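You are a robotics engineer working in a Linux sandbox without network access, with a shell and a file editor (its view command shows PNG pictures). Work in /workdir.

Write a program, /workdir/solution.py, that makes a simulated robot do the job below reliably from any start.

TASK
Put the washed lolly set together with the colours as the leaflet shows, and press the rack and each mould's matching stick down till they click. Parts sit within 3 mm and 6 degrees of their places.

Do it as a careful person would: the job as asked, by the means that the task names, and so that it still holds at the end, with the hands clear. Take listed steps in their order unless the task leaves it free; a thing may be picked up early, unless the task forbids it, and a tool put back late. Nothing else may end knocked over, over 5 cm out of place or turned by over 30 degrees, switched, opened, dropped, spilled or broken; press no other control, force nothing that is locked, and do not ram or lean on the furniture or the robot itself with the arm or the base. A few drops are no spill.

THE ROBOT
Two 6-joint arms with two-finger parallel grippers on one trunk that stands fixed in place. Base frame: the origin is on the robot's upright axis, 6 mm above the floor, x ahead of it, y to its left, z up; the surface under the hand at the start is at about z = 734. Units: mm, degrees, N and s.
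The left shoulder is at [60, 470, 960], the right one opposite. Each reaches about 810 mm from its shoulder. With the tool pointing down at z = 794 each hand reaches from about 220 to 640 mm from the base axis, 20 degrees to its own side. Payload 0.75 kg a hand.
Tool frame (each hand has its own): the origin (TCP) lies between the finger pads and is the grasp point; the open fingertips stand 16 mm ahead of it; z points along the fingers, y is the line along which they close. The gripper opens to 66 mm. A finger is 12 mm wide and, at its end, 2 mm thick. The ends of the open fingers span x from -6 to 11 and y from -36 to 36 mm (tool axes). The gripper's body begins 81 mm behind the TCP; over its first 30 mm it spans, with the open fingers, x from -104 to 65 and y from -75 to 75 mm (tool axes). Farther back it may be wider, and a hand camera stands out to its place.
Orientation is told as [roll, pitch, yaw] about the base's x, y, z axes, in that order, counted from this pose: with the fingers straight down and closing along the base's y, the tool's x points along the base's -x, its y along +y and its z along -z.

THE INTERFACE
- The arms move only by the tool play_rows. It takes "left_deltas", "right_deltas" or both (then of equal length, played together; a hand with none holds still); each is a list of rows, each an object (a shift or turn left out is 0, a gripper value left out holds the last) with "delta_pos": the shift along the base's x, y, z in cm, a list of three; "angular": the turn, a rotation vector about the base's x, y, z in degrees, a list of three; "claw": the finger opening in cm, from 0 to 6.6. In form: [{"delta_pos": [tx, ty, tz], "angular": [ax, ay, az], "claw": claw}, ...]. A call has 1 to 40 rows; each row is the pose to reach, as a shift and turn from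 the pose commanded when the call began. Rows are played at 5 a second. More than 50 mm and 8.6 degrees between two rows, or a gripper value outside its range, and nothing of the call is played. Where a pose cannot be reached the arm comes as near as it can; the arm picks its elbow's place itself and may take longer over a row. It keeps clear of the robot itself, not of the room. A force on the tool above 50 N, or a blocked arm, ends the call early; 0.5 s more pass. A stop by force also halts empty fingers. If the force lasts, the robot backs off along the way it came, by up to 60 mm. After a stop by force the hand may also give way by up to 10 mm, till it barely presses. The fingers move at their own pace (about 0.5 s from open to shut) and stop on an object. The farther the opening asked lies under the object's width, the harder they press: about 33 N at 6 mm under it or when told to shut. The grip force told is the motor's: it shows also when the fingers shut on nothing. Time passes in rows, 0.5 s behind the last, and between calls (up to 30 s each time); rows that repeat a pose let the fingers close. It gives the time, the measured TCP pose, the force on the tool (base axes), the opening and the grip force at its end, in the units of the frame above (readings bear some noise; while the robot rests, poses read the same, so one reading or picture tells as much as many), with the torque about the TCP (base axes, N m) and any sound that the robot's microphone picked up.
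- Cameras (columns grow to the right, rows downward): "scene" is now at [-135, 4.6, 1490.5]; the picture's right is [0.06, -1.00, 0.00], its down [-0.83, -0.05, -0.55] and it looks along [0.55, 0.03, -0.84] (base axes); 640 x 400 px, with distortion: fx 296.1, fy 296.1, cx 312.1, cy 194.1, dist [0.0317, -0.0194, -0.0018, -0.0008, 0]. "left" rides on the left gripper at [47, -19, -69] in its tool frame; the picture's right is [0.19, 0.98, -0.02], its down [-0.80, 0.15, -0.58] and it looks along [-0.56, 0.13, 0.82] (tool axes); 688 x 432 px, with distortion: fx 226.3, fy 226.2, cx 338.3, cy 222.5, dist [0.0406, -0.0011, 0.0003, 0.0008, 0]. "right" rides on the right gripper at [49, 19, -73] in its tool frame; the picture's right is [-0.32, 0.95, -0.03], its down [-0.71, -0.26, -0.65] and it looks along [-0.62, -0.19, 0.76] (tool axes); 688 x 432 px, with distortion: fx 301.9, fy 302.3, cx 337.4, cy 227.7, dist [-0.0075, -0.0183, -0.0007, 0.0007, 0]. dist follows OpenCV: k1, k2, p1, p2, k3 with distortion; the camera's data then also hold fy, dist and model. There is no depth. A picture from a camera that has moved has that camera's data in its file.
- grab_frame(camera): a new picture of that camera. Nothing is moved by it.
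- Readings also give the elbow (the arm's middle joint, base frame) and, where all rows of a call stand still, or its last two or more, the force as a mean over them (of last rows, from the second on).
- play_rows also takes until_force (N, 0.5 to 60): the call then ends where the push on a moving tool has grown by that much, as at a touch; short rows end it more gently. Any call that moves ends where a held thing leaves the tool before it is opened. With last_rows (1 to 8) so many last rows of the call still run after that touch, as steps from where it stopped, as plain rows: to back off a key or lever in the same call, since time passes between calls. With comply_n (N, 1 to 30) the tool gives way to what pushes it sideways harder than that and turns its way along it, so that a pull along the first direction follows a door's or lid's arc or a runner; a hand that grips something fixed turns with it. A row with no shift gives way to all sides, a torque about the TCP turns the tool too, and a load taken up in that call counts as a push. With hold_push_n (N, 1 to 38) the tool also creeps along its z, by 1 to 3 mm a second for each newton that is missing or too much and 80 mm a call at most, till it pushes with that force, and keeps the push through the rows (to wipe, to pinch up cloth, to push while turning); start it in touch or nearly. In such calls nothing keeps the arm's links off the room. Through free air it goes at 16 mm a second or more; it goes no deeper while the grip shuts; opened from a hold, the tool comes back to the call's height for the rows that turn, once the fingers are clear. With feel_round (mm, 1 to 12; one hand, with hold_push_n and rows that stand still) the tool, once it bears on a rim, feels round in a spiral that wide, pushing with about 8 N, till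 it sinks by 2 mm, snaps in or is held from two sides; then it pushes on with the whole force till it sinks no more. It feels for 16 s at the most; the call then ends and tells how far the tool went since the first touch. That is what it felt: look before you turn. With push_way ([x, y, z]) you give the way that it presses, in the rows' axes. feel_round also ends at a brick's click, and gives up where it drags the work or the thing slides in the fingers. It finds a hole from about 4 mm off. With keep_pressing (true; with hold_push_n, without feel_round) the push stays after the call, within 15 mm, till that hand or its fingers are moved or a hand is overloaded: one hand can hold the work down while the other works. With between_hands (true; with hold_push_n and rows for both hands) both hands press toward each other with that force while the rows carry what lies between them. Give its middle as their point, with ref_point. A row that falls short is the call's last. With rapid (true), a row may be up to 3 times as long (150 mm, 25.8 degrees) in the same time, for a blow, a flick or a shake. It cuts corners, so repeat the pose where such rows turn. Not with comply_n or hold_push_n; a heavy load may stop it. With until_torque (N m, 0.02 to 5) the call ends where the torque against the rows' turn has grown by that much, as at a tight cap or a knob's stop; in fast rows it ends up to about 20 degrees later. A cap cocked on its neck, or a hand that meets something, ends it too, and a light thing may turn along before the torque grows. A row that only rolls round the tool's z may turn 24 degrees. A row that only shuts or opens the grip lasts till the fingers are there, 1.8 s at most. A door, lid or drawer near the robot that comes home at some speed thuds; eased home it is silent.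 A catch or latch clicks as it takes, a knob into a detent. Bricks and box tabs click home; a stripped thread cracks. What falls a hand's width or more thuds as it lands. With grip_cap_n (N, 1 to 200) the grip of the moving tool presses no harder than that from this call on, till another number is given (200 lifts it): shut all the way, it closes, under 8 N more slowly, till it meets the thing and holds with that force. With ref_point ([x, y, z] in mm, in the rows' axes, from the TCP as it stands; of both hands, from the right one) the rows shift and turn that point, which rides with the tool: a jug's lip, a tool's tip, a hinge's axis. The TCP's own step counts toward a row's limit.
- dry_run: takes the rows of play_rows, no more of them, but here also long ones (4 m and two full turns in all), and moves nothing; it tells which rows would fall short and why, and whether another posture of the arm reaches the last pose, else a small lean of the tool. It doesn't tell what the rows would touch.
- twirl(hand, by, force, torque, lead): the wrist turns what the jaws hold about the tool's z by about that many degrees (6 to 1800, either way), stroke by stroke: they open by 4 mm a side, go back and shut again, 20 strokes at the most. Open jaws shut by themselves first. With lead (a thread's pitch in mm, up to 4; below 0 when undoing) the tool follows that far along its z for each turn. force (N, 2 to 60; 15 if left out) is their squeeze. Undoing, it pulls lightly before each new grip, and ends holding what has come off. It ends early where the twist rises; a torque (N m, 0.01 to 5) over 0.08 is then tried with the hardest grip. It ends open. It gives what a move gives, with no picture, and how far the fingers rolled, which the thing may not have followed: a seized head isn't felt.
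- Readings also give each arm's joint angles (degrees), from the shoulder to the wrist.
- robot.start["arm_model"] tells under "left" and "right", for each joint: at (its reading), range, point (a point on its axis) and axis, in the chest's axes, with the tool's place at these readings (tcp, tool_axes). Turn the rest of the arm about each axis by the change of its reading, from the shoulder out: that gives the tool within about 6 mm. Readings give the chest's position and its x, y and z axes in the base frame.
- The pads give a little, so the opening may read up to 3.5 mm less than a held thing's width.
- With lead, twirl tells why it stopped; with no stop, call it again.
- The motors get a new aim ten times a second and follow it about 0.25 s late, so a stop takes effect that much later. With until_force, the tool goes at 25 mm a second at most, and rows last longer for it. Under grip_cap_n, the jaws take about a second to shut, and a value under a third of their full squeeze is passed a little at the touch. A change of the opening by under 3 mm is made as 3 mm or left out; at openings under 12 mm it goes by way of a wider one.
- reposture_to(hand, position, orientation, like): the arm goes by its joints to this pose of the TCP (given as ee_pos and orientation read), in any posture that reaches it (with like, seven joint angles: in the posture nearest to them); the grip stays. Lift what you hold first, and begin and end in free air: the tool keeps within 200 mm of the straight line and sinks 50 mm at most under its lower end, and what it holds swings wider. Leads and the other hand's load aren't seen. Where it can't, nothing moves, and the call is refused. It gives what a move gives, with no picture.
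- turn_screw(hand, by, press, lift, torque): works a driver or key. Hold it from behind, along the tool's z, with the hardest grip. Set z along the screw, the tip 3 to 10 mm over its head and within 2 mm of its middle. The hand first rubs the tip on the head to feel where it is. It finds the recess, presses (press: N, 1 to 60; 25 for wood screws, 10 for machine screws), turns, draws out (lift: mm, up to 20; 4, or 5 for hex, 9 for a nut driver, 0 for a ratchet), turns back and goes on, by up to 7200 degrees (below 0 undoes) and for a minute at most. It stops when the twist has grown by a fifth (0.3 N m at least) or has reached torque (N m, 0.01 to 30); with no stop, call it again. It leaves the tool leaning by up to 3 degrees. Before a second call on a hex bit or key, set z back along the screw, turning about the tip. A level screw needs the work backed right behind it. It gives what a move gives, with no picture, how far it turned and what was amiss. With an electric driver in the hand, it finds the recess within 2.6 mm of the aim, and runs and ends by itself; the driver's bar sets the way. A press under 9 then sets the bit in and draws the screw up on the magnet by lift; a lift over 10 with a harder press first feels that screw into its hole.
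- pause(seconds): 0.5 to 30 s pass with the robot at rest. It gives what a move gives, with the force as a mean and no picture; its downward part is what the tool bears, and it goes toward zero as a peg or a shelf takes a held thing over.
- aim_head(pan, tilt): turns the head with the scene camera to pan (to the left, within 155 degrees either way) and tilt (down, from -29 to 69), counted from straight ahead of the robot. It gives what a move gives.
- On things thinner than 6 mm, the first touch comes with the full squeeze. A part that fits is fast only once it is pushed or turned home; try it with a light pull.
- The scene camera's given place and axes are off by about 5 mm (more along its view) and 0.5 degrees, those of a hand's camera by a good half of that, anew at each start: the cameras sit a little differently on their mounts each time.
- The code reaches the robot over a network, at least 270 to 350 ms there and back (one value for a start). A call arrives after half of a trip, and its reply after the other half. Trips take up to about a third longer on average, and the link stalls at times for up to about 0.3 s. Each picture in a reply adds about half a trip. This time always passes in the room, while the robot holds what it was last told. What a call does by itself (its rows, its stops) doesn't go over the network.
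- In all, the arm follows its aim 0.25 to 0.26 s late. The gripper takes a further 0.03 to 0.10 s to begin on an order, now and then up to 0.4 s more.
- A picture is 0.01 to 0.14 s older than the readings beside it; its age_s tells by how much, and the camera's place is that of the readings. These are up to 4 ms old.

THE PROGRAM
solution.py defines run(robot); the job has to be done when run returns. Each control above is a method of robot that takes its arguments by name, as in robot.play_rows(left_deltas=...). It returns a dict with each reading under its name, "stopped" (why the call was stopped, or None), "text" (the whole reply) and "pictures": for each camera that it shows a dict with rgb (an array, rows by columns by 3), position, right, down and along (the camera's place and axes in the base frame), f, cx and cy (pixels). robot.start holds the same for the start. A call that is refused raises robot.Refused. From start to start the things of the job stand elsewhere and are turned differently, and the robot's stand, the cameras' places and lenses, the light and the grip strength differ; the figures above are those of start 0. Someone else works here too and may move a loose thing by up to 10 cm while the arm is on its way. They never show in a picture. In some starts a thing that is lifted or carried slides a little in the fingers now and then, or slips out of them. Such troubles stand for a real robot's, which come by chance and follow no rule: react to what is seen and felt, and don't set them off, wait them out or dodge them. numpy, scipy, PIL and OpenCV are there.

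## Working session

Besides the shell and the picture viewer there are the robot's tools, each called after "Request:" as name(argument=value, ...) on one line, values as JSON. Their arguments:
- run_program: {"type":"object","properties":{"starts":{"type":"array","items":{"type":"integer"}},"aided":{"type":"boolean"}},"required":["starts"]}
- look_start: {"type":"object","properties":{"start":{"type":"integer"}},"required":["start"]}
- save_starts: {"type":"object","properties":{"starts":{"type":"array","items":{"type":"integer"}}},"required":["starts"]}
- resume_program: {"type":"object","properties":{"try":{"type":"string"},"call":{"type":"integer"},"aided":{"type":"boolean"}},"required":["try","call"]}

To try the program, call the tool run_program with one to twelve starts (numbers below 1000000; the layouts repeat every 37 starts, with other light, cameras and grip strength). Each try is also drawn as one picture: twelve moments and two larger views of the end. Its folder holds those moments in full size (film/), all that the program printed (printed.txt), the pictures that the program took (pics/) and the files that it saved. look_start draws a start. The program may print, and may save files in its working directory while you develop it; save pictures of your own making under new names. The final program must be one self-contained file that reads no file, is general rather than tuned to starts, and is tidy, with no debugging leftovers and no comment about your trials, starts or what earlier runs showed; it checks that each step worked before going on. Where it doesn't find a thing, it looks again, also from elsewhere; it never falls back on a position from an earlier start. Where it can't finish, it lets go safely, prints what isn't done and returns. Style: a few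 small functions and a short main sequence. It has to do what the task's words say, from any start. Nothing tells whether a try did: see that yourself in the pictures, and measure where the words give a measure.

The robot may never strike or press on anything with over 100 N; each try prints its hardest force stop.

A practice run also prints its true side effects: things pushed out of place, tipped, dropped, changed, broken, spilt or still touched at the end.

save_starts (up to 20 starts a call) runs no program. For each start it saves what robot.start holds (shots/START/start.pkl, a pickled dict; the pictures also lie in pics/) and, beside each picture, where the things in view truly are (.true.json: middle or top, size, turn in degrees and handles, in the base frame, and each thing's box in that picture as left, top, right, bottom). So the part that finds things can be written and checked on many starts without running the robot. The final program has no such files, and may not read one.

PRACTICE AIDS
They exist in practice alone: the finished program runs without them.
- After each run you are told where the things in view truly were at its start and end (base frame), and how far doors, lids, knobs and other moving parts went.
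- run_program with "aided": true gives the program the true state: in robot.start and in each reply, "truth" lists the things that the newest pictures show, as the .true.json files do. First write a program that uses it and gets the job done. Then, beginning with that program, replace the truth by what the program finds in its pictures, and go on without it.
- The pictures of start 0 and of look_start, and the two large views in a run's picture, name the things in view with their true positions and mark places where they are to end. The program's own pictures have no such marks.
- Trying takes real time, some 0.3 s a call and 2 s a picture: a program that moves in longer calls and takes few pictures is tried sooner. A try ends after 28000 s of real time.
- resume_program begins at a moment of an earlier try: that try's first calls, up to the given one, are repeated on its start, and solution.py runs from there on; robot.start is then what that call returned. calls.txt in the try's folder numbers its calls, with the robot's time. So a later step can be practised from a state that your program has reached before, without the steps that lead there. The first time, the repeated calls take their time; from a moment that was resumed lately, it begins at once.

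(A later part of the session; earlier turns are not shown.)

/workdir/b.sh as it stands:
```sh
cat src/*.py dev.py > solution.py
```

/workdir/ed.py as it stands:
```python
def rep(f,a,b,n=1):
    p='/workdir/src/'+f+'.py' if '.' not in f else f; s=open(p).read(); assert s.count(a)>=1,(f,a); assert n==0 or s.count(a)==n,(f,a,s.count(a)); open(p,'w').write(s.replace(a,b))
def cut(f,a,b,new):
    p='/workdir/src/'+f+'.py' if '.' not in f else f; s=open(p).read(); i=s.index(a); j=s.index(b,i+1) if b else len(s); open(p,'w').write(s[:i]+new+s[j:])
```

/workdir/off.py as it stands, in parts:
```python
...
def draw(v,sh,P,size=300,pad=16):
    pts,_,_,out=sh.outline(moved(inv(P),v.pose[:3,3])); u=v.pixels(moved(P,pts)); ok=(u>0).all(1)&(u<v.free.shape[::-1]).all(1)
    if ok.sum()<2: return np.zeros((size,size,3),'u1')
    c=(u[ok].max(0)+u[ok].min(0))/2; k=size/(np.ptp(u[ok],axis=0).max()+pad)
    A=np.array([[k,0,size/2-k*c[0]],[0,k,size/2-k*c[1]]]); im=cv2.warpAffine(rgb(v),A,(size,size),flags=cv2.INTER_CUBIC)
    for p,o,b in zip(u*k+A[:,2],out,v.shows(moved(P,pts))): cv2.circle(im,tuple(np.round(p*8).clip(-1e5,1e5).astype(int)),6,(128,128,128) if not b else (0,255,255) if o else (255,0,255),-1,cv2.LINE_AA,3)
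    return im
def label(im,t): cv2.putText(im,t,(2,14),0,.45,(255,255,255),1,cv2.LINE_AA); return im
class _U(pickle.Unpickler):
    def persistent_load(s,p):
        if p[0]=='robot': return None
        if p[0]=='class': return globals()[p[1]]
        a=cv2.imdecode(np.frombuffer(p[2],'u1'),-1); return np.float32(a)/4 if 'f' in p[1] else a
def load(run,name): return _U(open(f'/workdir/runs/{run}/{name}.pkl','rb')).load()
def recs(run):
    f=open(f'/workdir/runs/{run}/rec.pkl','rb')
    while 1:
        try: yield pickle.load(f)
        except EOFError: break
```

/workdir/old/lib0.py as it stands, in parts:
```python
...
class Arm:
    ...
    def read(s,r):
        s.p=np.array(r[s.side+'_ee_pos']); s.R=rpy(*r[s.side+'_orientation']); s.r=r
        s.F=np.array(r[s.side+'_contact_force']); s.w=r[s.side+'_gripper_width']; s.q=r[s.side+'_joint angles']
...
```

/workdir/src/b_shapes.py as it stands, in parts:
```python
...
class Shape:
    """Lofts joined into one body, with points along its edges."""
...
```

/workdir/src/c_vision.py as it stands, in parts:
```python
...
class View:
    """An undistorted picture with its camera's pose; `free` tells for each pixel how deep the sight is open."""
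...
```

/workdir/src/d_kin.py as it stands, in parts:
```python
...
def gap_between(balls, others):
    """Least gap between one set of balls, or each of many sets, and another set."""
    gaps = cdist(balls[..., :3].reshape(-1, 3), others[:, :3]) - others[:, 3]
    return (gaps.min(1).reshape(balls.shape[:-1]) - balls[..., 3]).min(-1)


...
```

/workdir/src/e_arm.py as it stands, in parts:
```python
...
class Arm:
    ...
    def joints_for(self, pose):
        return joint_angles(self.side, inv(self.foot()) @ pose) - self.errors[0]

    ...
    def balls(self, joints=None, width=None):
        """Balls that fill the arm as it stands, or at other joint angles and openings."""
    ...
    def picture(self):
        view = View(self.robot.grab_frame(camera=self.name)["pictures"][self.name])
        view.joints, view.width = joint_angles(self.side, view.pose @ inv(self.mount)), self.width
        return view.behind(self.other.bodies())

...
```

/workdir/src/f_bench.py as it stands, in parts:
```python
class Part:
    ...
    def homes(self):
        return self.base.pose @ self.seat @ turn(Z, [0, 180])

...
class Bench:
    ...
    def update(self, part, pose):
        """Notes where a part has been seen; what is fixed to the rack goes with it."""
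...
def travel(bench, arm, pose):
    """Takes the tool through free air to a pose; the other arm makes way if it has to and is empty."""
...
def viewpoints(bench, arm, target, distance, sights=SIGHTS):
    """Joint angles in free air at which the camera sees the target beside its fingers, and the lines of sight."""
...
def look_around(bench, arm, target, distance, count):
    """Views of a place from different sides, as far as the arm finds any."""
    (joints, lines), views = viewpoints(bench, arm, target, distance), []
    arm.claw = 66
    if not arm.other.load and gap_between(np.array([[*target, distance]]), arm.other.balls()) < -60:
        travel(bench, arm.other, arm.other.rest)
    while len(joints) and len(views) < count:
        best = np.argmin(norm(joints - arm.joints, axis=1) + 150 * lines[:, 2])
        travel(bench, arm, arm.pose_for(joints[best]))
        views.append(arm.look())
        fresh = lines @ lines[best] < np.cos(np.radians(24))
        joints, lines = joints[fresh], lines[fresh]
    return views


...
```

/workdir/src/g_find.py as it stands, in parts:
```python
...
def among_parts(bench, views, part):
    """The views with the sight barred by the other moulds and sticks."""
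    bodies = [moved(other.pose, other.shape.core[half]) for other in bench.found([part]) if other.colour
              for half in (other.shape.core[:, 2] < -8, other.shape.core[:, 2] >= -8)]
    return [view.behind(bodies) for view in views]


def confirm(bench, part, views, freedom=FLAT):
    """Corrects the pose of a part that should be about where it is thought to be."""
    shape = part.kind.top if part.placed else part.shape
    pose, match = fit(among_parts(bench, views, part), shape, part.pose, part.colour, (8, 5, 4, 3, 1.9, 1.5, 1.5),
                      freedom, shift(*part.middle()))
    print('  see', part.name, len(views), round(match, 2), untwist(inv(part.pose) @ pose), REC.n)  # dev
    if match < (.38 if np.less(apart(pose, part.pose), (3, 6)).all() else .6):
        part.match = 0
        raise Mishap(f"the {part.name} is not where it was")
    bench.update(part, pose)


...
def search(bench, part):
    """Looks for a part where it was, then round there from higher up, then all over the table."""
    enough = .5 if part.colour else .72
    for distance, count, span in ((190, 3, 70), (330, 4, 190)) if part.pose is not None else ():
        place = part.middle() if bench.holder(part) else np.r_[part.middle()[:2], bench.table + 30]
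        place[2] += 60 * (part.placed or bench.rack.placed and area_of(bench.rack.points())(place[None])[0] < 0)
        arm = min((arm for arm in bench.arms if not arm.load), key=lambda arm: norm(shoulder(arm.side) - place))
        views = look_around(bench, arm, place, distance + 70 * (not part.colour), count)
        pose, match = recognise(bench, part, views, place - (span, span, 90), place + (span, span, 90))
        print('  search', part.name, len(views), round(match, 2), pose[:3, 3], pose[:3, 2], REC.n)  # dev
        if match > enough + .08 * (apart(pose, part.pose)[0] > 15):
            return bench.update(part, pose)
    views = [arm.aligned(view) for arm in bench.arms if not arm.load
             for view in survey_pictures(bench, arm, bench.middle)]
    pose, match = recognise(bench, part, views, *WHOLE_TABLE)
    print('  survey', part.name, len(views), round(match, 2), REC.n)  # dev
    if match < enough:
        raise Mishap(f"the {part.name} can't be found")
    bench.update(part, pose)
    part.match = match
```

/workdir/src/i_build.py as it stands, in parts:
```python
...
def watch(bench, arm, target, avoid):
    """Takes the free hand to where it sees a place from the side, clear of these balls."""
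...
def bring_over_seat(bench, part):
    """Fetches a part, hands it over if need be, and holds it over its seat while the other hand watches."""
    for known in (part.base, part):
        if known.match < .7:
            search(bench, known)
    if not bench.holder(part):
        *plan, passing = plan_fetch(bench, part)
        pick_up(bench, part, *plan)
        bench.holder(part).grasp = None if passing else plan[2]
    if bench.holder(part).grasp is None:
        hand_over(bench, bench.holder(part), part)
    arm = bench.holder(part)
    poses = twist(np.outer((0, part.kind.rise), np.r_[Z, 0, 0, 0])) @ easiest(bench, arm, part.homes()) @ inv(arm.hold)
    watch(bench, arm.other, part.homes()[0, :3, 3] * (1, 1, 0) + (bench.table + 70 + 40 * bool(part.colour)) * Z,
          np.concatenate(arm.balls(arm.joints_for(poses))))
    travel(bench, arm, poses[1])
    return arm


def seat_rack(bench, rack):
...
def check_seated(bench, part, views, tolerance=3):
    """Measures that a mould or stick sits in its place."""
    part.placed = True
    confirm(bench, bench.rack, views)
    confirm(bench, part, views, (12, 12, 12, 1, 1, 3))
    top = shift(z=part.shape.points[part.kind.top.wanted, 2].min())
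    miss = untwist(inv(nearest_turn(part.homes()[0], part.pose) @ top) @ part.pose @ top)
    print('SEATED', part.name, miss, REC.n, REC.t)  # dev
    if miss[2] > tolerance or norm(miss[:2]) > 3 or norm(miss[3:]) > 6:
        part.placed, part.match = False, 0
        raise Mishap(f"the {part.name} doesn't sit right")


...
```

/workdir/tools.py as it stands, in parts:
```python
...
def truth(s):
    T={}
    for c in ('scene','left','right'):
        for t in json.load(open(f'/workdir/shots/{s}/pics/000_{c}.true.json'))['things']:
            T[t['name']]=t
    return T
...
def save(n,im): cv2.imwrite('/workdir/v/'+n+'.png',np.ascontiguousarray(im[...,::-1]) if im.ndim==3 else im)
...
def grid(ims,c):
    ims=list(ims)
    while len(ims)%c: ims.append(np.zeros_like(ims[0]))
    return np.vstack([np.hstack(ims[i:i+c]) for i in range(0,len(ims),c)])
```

View /workdir/runs/022_start0/film.png

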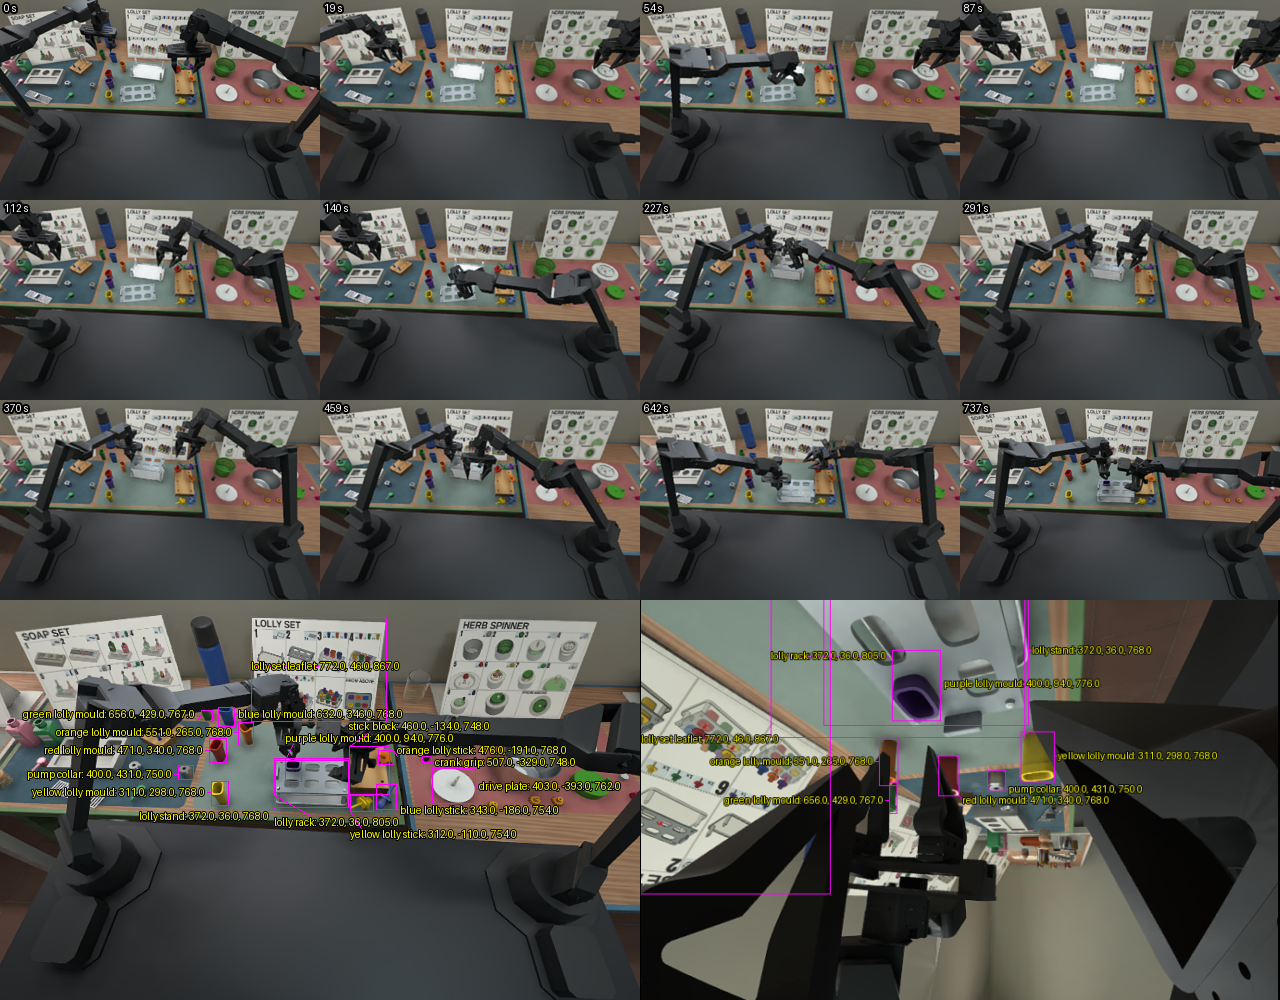

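```bash
cd /workdir && ls runs/022_start0 | head -50; ls runs/022_start0/pics | sed -n 80,120p; sed -n 90,100p runs/022_start0/calls.txt; cat tools.py
```

```text
at302.pkl
at326.pkl
at341.pkl
at82.pkl
calls.txt
film
film.png
log.txt
look.pkl
mis136.pkl
mis178.pkl
mis220.pkl
mis262.pkl
mis94.pkl
pics
printed.txt
rec.pkl
solution.py
096_right.png
098_right.json
098_right.png
101_right.json
101_right.png
104_scene.json
104_scene.png
107_left.json
107_left.png
109_left.json
109_left.png
117_left.json
117_left.png
118_right.json
118_right.png
123_right.json
123_right.png
125_right.json
125_right.png
128_right.json
128_right.png
130_right.json
130_right.png
133_right.json
133_right.png
135_right.json
135_right.png
137_right.json
137_right.png
140_right.json
140_right.png
142_right.json
142_right.png
144_right.json
144_right.png
146_right.json
146_right.png
148_right.json
148_right.png
151_right.json
151_right.png
90 202.8 s play_rows
91 209.0 s play_rows
92 212.5 s play_rows
93 212.8 s grab_frame
94 213.4 s grab_frame
95 215.2 s play_rows
96 216.5 s play_rows
97 222.6 s play_rows
98 223.0 s grab_frame
99 226.4 s play_rows
100 226.7 s grab_frame
import json,pickle,numpy as np,cv2
def truth(s):
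    T={}
    for c in ('scene','left','right'):
        for t in json.load(open(f'/workdir/shots/{s}/pics/000_{c}.true.json'))['things']:
            T[t['name']]=t
    return T
def start(s): return pickle.load(open(f'/workdir/shots/{s}/start.pkl','rb'))
def save(n,im): cv2.imwrite('/workdir/v/'+n+'.png',np.ascontiguousarray(im[...,::-1]) if im.ndim==3 else im)
def up(im,k): return cv2.resize(im,None,fx=k,fy=k,interpolation=cv2.INTER_CUBIC)
def grid(ims,c):
    ims=list(ims)
    while len(ims)%c: ims.append(np.zeros_like(ims[0]))
    return np.vstack([np.hstack(ims[i:i+c]) for i in range(0,len(ims),c)])
```

```bash
cd /workdir && ls runs/022_start0/pics/*.png | wc -l; grep -c grab_frame runs/022_start0/calls.txt; ls runs/022_start0/pics/*.png | head -8; du -sh runs/022_start0 runs; df -h . | tail -1; cat runs/022_start0/pics/117_left.json
```

```text
157
154
runs/022_start0/pics/000_left.png
runs/022_start0/pics/000_right.png
runs/022_start0/pics/000_scene.png
runs/022_start0/pics/004_scene.png
runs/022_start0/pics/006_left.png
runs/022_start0/pics/009_left.png
runs/022_start0/pics/011_left.png
runs/022_start0/pics/014_left.png
1.2G	runs/022_start0
2.3G	runs
/dev/vda        252G  5.3G   76G   7% /
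{"position": [511.7, 191.9, 915.5], "right": [-0.0968, 0.9931, -0.0651], "down": [0.8157, 0.1166, 0.5666], "along": [0.5704, 0.0017, -0.8214], "f": 226.3, "cx": 338.3, "cy": 222.5, "fy": 226.2, "dist": [0.0406, -0.0011, 0.0003, 0.0008, 0], "model": "radial", "age_s": 0.049}
```

```bash
cd /workdir && ls -laS runs/022_start0 | head -14; du -sh runs/022_start0/pics; python - <<'E'
from tools import *
save('a',np.hstack([cv2.imread(f'runs/022_start0/pics/{n}.png')[...,::-1] for n in('117_left','118_right')]))
E
```

```text
total 1117012
-rw-r--r--  1 agent agent 138324507 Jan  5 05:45 at341.pkl
-rw-r--r--  1 agent agent 135102952 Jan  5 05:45 at326.pkl
-rw-r--r--  1 agent agent 130888937 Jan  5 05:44 at302.pkl
-rw-r--r--  1 agent agent 126789765 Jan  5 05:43 mis262.pkl
-rw-r--r--  1 agent agent 123820840 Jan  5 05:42 mis220.pkl
-rw-r--r--  1 agent agent 121358364 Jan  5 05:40 mis178.pkl
-rw-r--r--  1 agent agent 117296530 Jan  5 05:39 mis136.pkl
-rw-r--r--  1 agent agent 109281367 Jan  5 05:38 mis94.pkl
-rw-r--r--  1 agent agent 108973799 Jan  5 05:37 at82.pkl
-rw-r--r--  1 agent agent  29494652 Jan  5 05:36 look.pkl
-rw-r--r--  1 agent agent   1509400 Jan  1  1970 film.png
-rw-r--r--  1 agent agent    818108 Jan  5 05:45 rec.pkl
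-rw-r--r--  1 agent agent     83995 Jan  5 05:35 solution.py
65M	runs/022_start0/pics
```

View /workdir/v/a.png

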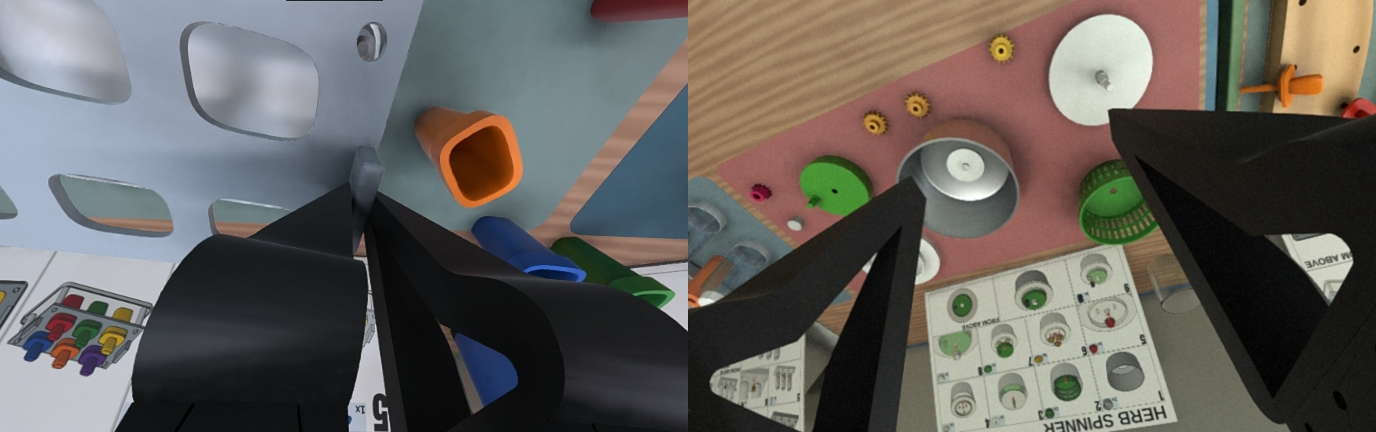

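```bash
cd /workdir && rm runs/022_start0/{at,mis}*.pkl && cat > dev.py <<'E'

# ---- development harness
import pickle as _pk, sys as _sys, time as _time, traceback as _tb, zlib as _zl
class Recorder:
    def __init__(s,robot):
        s._r=robot; s.start=robot.start; s.Refused=robot.Refused; s.f=open('rec.pkl','wb'); s.n=0; s.t=0; s.k=0; s.truth={}; s._put('start',{},robot.start)
    def _put(s,name,kw,r):
        if isinstance(r,dict):
            s.t=r.get('t',s.t)
            for t in r.get('truth',[]): s.truth[t['name']]=t
            r=dict(r); r['pictures']={c:{k:v for k,v in p.items() if k!='rgb'} for c,p in r['pictures'].items()}
        _pk.dump((name,kw,r,s.n),s.f); s.f.flush()
    def __getattr__(s,name):
        def call(**kw):
            s.n+=1; s.k+=name=='grab_frame'
            if s.t>MAXT: raise SystemError('too long')
            try: r=getattr(s._r,name)(**kw)
            except s.Refused as e:
                s._put(name,kw,str(e)); print('REFUSED',name,e); raise
            s._put(name,kw,r)
            if name not in('grab_frame','dry_run'):
                extra=[l for l in r['text'].split('\n') if not l.startswith(('left_','right_','chest','head','t:')) and 'joints allow' not in l]
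                if extra or r['stopped']: print(f'   [{s.n} t{s.t}]',r['stopped'],extra)
            return r
        return call
MAXT=2600
_vinit=View.__init__
def _vi(s,picture,balance=1):
    _vinit(s,picture,balance); s.k=REC.k; s.n=REC.n; s.meta={k:v for k,v in picture.items() if k!='rgb'}
View.__init__=_vi
View.__getstate__=lambda s:{**s.__dict__,'image':None,'tints':{},'free':cv2.imencode('.png',s.free)[1].tobytes()}
Shape.__getstate__=lambda s:s.args
_sinit=Shape.__init__
def _si(s,lofts,scale=1.0,seen_above=-np.inf):
    _sinit(s,lofts,scale,seen_above); s.args=([n for n in('RACK','STAND','MOULD','STICK') if globals()[n] is lofts][0],scale,seen_above)
Shape.__init__=_si
class _P(_pk.Pickler):
    def persistent_id(s,o):
        if isinstance(o,Recorder): return ('robot',)
        if isinstance(o,type) and o.__name__ in ('View','Arm','Bench','Part','Shape','Loft','Kind'): return ('class',o.__name__)
        if isinstance(o,cKDTree): return ('tree',_zl.compress(np.int16(o.data.round()).tobytes()))
def dump(name,**kw):
    with open(name+'.pkl','wb') as f: _P(f).dump(kw)
_run=run
def run(robot):
    global REC
    np.set_printoptions(precision=1,suppress=True,linewidth=200)
    out=_sys.stdout; _sys.stdout=open('log.txt','w',buffering=1); t=_time.time(); c=_time.process_time()
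    REC=Recorder(robot)
    try: _run(REC)
    except Exception: _tb.print_exc(file=_sys.stdout); print('CRASH',_tb.format_exc()[-100:],file=out)
    finally: _sys.stdout.close(); _sys.stdout=out
    L=open('log.txt').read()
    print('real %.0f cpu %.0f mishaps %d'%(_time.time()-t,_time.process_time()-c,L.count('^MISHAP')), L[-150:].split('\n')[-2])
E
python - <<'E'
s=open('off.py').read()
a=s.index('class _U'); b=s.index('def recs')
s=s[:a]+'''def _vs(s,d):
    f=PICS[d['k']-1]; View.__init__(s,{**d['meta'],'rgb':cv2.imread(f)[...,::-1].copy()}); im=s.image
    s.__dict__.update(d); s.image=im; s.file=f; s.free=cv2.imdecode(np.frombuffer(d['free'],'u1'),-1)
def _vc(s):
    v=View.__new__(View); v.__dict__.update(s.__dict__); return v
View.__setstate__=_vs; View.__copy__=_vc
_SH={}
def _ss(s,a):
    if a not in _SH: _SH[a]=Shape(globals()[a[0]],*a[1:])
    s.__dict__.update(_SH[a].__dict__); s.args=a
Shape.__setstate__=_ss
import zlib
class _U(pickle.Unpickler):
    def persistent_load(s,p):
        if p[0]=='robot': return None
        if p[0]=='class': return globals()[p[1]]
        return cKDTree(np.frombuffer(zlib.decompress(p[1]),'i2').reshape(-1,3))
def rundir(run): return glob.glob('/workdir/runs/'+run.replace('_start','_').replace('_','_start'))[0]
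def load(run,name):
    global PICS
    d=rundir(run); PICS=sorted(glob.glob(d+'/pics/*.png'),key=lambda f:int(os.path.basename(f).split('_')[0]))[3:]
    return _U(open(f'{d}/{name}.pkl','rb')).load()
'''+s[b:].replace("f'/workdir/runs/{run}/rec.pkl'","rundir(run)+'/rec.pkl'")
open('off.py','w').write(s)
s=open('dev.py').read()
s=s.replace("Shape.__getstate__=","def _vc(s):\n    v=View.__new__(View); v.__dict__.update(s.__dict__); return v\nView.__copy__=_vc\nShape.__getstate__=")
open('dev.py','w').write(s)
from ed import *
rep('src/g_find.py',"REC.n)  # dev\n    if match < (.38","REC.n); dump(f'see{REC.n}{part.kind.name}', views=among_parts(bench, views, part), shape=shape, start=part.pose, pose=pose, colour=part.colour, freedom=freedom)  # dev\n    if match < (.38")
rep('src/g_find.py',"pose[:3, 2], REC.n)  # dev","pose[:3, 2], REC.n); dump(f'see{REC.n}{part.kind.name}', views=among_parts(bench, views, part), shape=part.shape, start=part.pose, pose=pose, colour=part.colour)  # dev")
rep('src/i_build.py',"(12, 12, 12, 1, 1, 3))","FREE / (1, 1, 1, 12, 12, 4))")
rep('src/i_build.py','''    watch(bench, arm.other, part.homes()[0, :3, 3] * (1, 1, 0) + (bench.table + 70 + 40 * bool(part.colour)) * Z,
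          np.concatenate(arm.balls(arm.joints_for(poses))))
    travel(bench, arm, poses[1])
''','''    travel(bench, arm, poses[1])
    watch(bench, arm.other, part.homes()[0, :3, 3] * (1, 1, 0) + (bench.table + 70 + 40 * bool(part.colour)) * Z,
          np.concatenate(arm.balls(arm.joints_for(poses))))
''')
rep('src/f_bench.py','''    (joints, lines), views = viewpoints(bench, arm, target, distance), []
    arm.claw = 66
    if not arm.other.load and gap_between(np.array([[*target, distance]]), arm.other.balls()) < -60:
        travel(bench, arm.other, arm.other.rest)
''','''    (joints, lines), views = viewpoints(bench, arm, target, distance), []
    arm.claw = 66
''')
rep('src/g_find.py','''        views = look_around(bench, arm, place, distance + 70''','''        if arm.other.load is not part and gap_between(np.array([[*place, 150]]), arm.other.balls()) < 0:
            travel(bench, arm.other, arm.other.rest)
        views = look_around(bench, arm, place, distance + 70''')
E
cat > sv.py <<'E'
# python sv.py run name...   shows the fits of see*.pkl
from off import *
run=sys.argv[1]; ims=[]; size=int(os.environ.get('S',330))
for n in sys.argv[2:]:
    for f in sorted(glob.glob(rundir(run)+f'/see{n}*.pkl') if not n.isdigit() else glob.glob(rundir(run)+f'/see{n}[a-z]*.pkl')):
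        d=load(run,os.path.basename(f)[:-4])
        for v in d['views']: ims.append(label(draw(v,d['shape'],d[os.environ.get('P','pose')],size,int(os.environ.get('PAD',60))),os.path.basename(f)[3:-4]+' '+os.path.basename(v.file)))
save('a',grid(ims,min(len(ims),1330//size)))
E
sh b.sh
```

```text
(no output)
```

Request:
run_program(starts=[0,2,3])

```text
start 0: the program ran to its end; ended at 1165 s after 587 calls; force stops 0; side effects: none; picture: runs/023_start0/film.png
truly, at the start (base frame, mm): lolly stand middle [547.0, 101.0, 768.0], turned -96.0 degrees; yellow lolly mould middle [311.0, 298.0, 768.0], turned -173.0 degrees; green lolly mould middle [656.0, 429.0, 767.0], turned -172.0 degrees; red lolly mould middle [471.0, 340.0, 768.0], turned -12.0 degrees; purple lolly mould middle [407.0, 320.0, 768.0], turned -59.0 degrees; orange lolly mould middle [551.0, 265.0, 768.0], turned -140.0 degrees; blue lolly mould middle [632.0, 346.0, 768.0], turned -94.0 degrees; lolly rack middle [372.0, 148.0, 746.0], turned 99.0 degrees; yellow lolly stick middle [312.0, -110.0, 754.0], turned 40.0 degrees; green lolly stick middle [596.0, -132.0, 754.0], turned -38.0 degrees; red lolly stick middle [532.0, -94.0, 780.0], turned 54.0 degrees; purple lolly stick middle [605.0, -203.0, 752.0], turned -153.0 degrees; orange lolly stick middle [476.0, -191.0, 768.0], turned 13.0 degrees; blue lolly stick middle [343.0, -186.0, 754.0], turned -125.0 degrees; pump collar middle [400.0, 431.0, 750.0], turned 91.0 degrees; pump barrel middle [567.0, 517.0, 789.0], turned -117.0 degrees
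truly, at the end (base frame, mm): lolly stand middle [380.0, 18.0, 768.0], turned -93.0 degrees; yellow lolly mould middle [354.0, 79.0, 776.0], turned 87.0 degrees; green lolly mould middle [350.0, 21.0, 776.0], turned 86.0 degrees; red lolly mould middle [346.0, -37.0, 776.0], turned 87.0 degrees; purple lolly mould middle [412.0, 76.0, 776.0], turned 87.0 degrees; orange lolly mould middle [408.0, 18.0, 776.0], turned 87.0 degrees; blue lolly mould middle [405.0, -41.0, 776.0], turned -95.0 degrees; lolly rack middle [380.0, 18.0, 805.0], turned 87.0 degrees; yellow lolly stick middle [354.0, 80.0, 802.0], turned 87.0 degrees; green lolly stick middle [350.0, 22.0, 802.0], turned -93.0 degrees; red lolly stick middle [347.0, -38.0, 802.0], turned 88.0 degrees; purple lolly stick middle [412.0, 76.0, 802.0], turned -94.0 degrees; orange lolly stick middle [408.0, 18.0, 802.0], turned 87.0 degrees; blue lolly stick middle [405.0, -40.0, 802.0], turned 86.0 degrees; idler gear middle [337.0, -497.0, 742.0], turned -83.0 degrees; pump collar middle [400.0, 431.0, 750.0], turned 91.0 degrees
real 1044 cpu 103 mishaps 4 The lolly set is put together.

start 2: the program ran to its end; ended at 1250 s after 575 calls; force stops 0; side effects: none; picture: runs/023_start2/film.png
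truly, at the start (base frame, mm): lolly stand middle [528.0, 185.0, 781.0], turned -95.0 degrees; purple lolly mould middle [563.0, 482.0, 781.0], turned 98.0 degrees; yellow lolly mould middle [364.0, 415.0, 781.0], turned -86.0 degrees; green lolly mould middle [443.0, 407.0, 781.0], turned 84.0 degrees; red lolly mould middle [547.0, 369.0, 781.0], turned -17.0 degrees; orange lolly mould middle [364.0, 310.0, 781.0], turned 50.0 degrees; blue lolly mould middle [469.0, 494.0, 781.0], turned 19.0 degrees; lolly rack middle [352.0, 153.0, 760.0], turned -77.0 degrees; purple lolly stick middle [652.0, -79.0, 767.0], turned 70.0 degrees; yellow lolly stick middle [333.0, -108.0, 767.0], turned -91.0 degrees; green lolly stick middle [322.0, -4.0, 767.0], turned -143.0 degrees; red lolly stick middle [571.0, 28.0, 767.0], turned -168.0 degrees; orange lolly stick middle [489.0, -93.0, 793.0], turned 104.0 degrees; blue lolly stick middle [485.0, 33.0, 767.0], turned 95.0 degrees; stick block middle [484.0, -56.0, 762.0], turned -83.0 degrees; green pump head middle [288.0, 501.0, 759.0], turned -81.0 degrees
truly, at the end (base frame, mm): lolly stand middle [358.0, 116.0, 781.0], turned -93.0 degrees; purple lolly mould middle [334.0, 174.0, 788.0], turned -93.0 degrees; yellow lolly mould middle [330.0, 117.0, 788.0], turned -93.0 degrees; green lolly mould middle [328.0, 62.0, 788.0], turned 88.0 degrees; red lolly mould middle [389.0, 169.0, 788.0], turned 88.0 degrees; orange lolly mould middle [385.0, 115.0, 788.0], turned -93.0 degrees; blue lolly mould middle [382.0, 58.0, 788.0], turned -93.0 degrees; lolly rack middle [358.0, 116.0, 816.0], turned 87.0 degrees; purple lolly stick middle [334.0, 174.0, 814.0], turned 86.0 degrees; yellow lolly stick middle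 [330.0, 116.0, 814.0], turned 86.0 degrees; green lolly stick middle [328.0, 62.0, 814.0], turned 86.0 degrees; red lolly stick middle [590.0, 49.0, 767.0], turned -125.0 degrees; orange lolly stick middle [385.0, 116.0, 813.0], turned 87.0 degrees; blue lolly stick middle [382.0, 58.0, 813.0], turned 86.0 degrees; green pump head middle [288.0, 501.0, 759.0], turned -81.0 degrees; pump collar middle [368.0, 526.0, 764.0], turned 102.0 degrees
real 1011 cpu 113 mishaps 12 Not in place: red stick

start 3: the program ran to its end; ended at 1236 s after 598 calls; force stops 0; side effects: none; picture: runs/023_start3/film.png
truly, at the start (base frame, mm): lolly stand middle [531.0, 26.0, 776.0], turned -79.0 degrees; purple lolly mould middle [495.0, 187.0, 776.0], turned -145.0 degrees; yellow lolly mould middle [302.0, 145.0, 776.0], turned -46.0 degrees; green lolly mould middle [372.0, 286.0, 776.0], turned -112.0 degrees; red lolly mould middle [527.0, 266.0, 776.0], turned 131.0 degrees; orange lolly mould middle [361.0, 225.0, 776.0], turned 1.0 degrees; blue lolly mould middle [255.0, 264.0, 776.0], turned -68.0 degrees; lolly rack middle [358.0, -2.0, 754.0], turned -72.0 degrees; purple lolly stick middle [504.0, -342.0, 761.0], turned 128.0 degrees; yellow lolly stick middle [648.0, -187.0, 761.0], turned 20.0 degrees; green lolly stick middle [273.0, -130.0, 751.0], turned -60.0 degrees; red lolly stick middle [560.0, -139.0, 761.0], turned -109.0 degrees; orange lolly stick middle [358.0, -300.0, 761.0], turned 163.0 degrees; blue lolly stick middle [623.0, -269.0, 759.0], turned -45.0 degrees; stick block middle [490.0, -234.0, 756.0], turned -80.0 degrees; pump collar middle [318.0, 337.0, 756.0], turned 74.0 degrees
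truly, at the end (base frame, mm): lolly stand middle [370.0, 0.0, 776.0], turned -79.0 degrees; purple lolly mould middle [329.0, 54.0, 784.0], turned -80.0 degrees; yellow lolly mould middle [341.0, -5.0, 784.0], turned -78.0 degrees; green lolly mould middle [352.0, -65.0, 784.0], turned 103.0 degrees; red lolly mould middle [390.0, 67.0, 784.0], turned 101.0 degrees; orange lolly mould middle [400.0, 6.0, 784.0], turned 97.0 degrees; blue lolly mould middle [412.0, -53.0, 784.0], turned 100.0 degrees; lolly rack middle [370.0, 0.0, 814.0], turned -79.0 degrees; purple lolly stick middle [329.0, 54.0, 812.0], turned 100.0 degrees; yellow lolly stick middle [341.0, -5.0, 812.0], turned 100.0 degrees; green lolly stick middle [273.0, -130.0, 751.0], turned -60.0 degrees; red lolly stick middle [390.0, 67.0, 812.0], turned 100.0 degrees; orange lolly stick middle [400.0, 6.0, 812.0], turned 100.0 degrees; blue lolly stick middle [412.0, -53.0, 812.0], turned -79.0 degrees; pump collar middle [371.0, 406.0, 756.0], turned 63.0 degrees; pump barrel middle [511.0, 435.0, 795.0], turned -75.0 degrees
real 986 cpu 127 mishaps 14 Not in place: green stick
```

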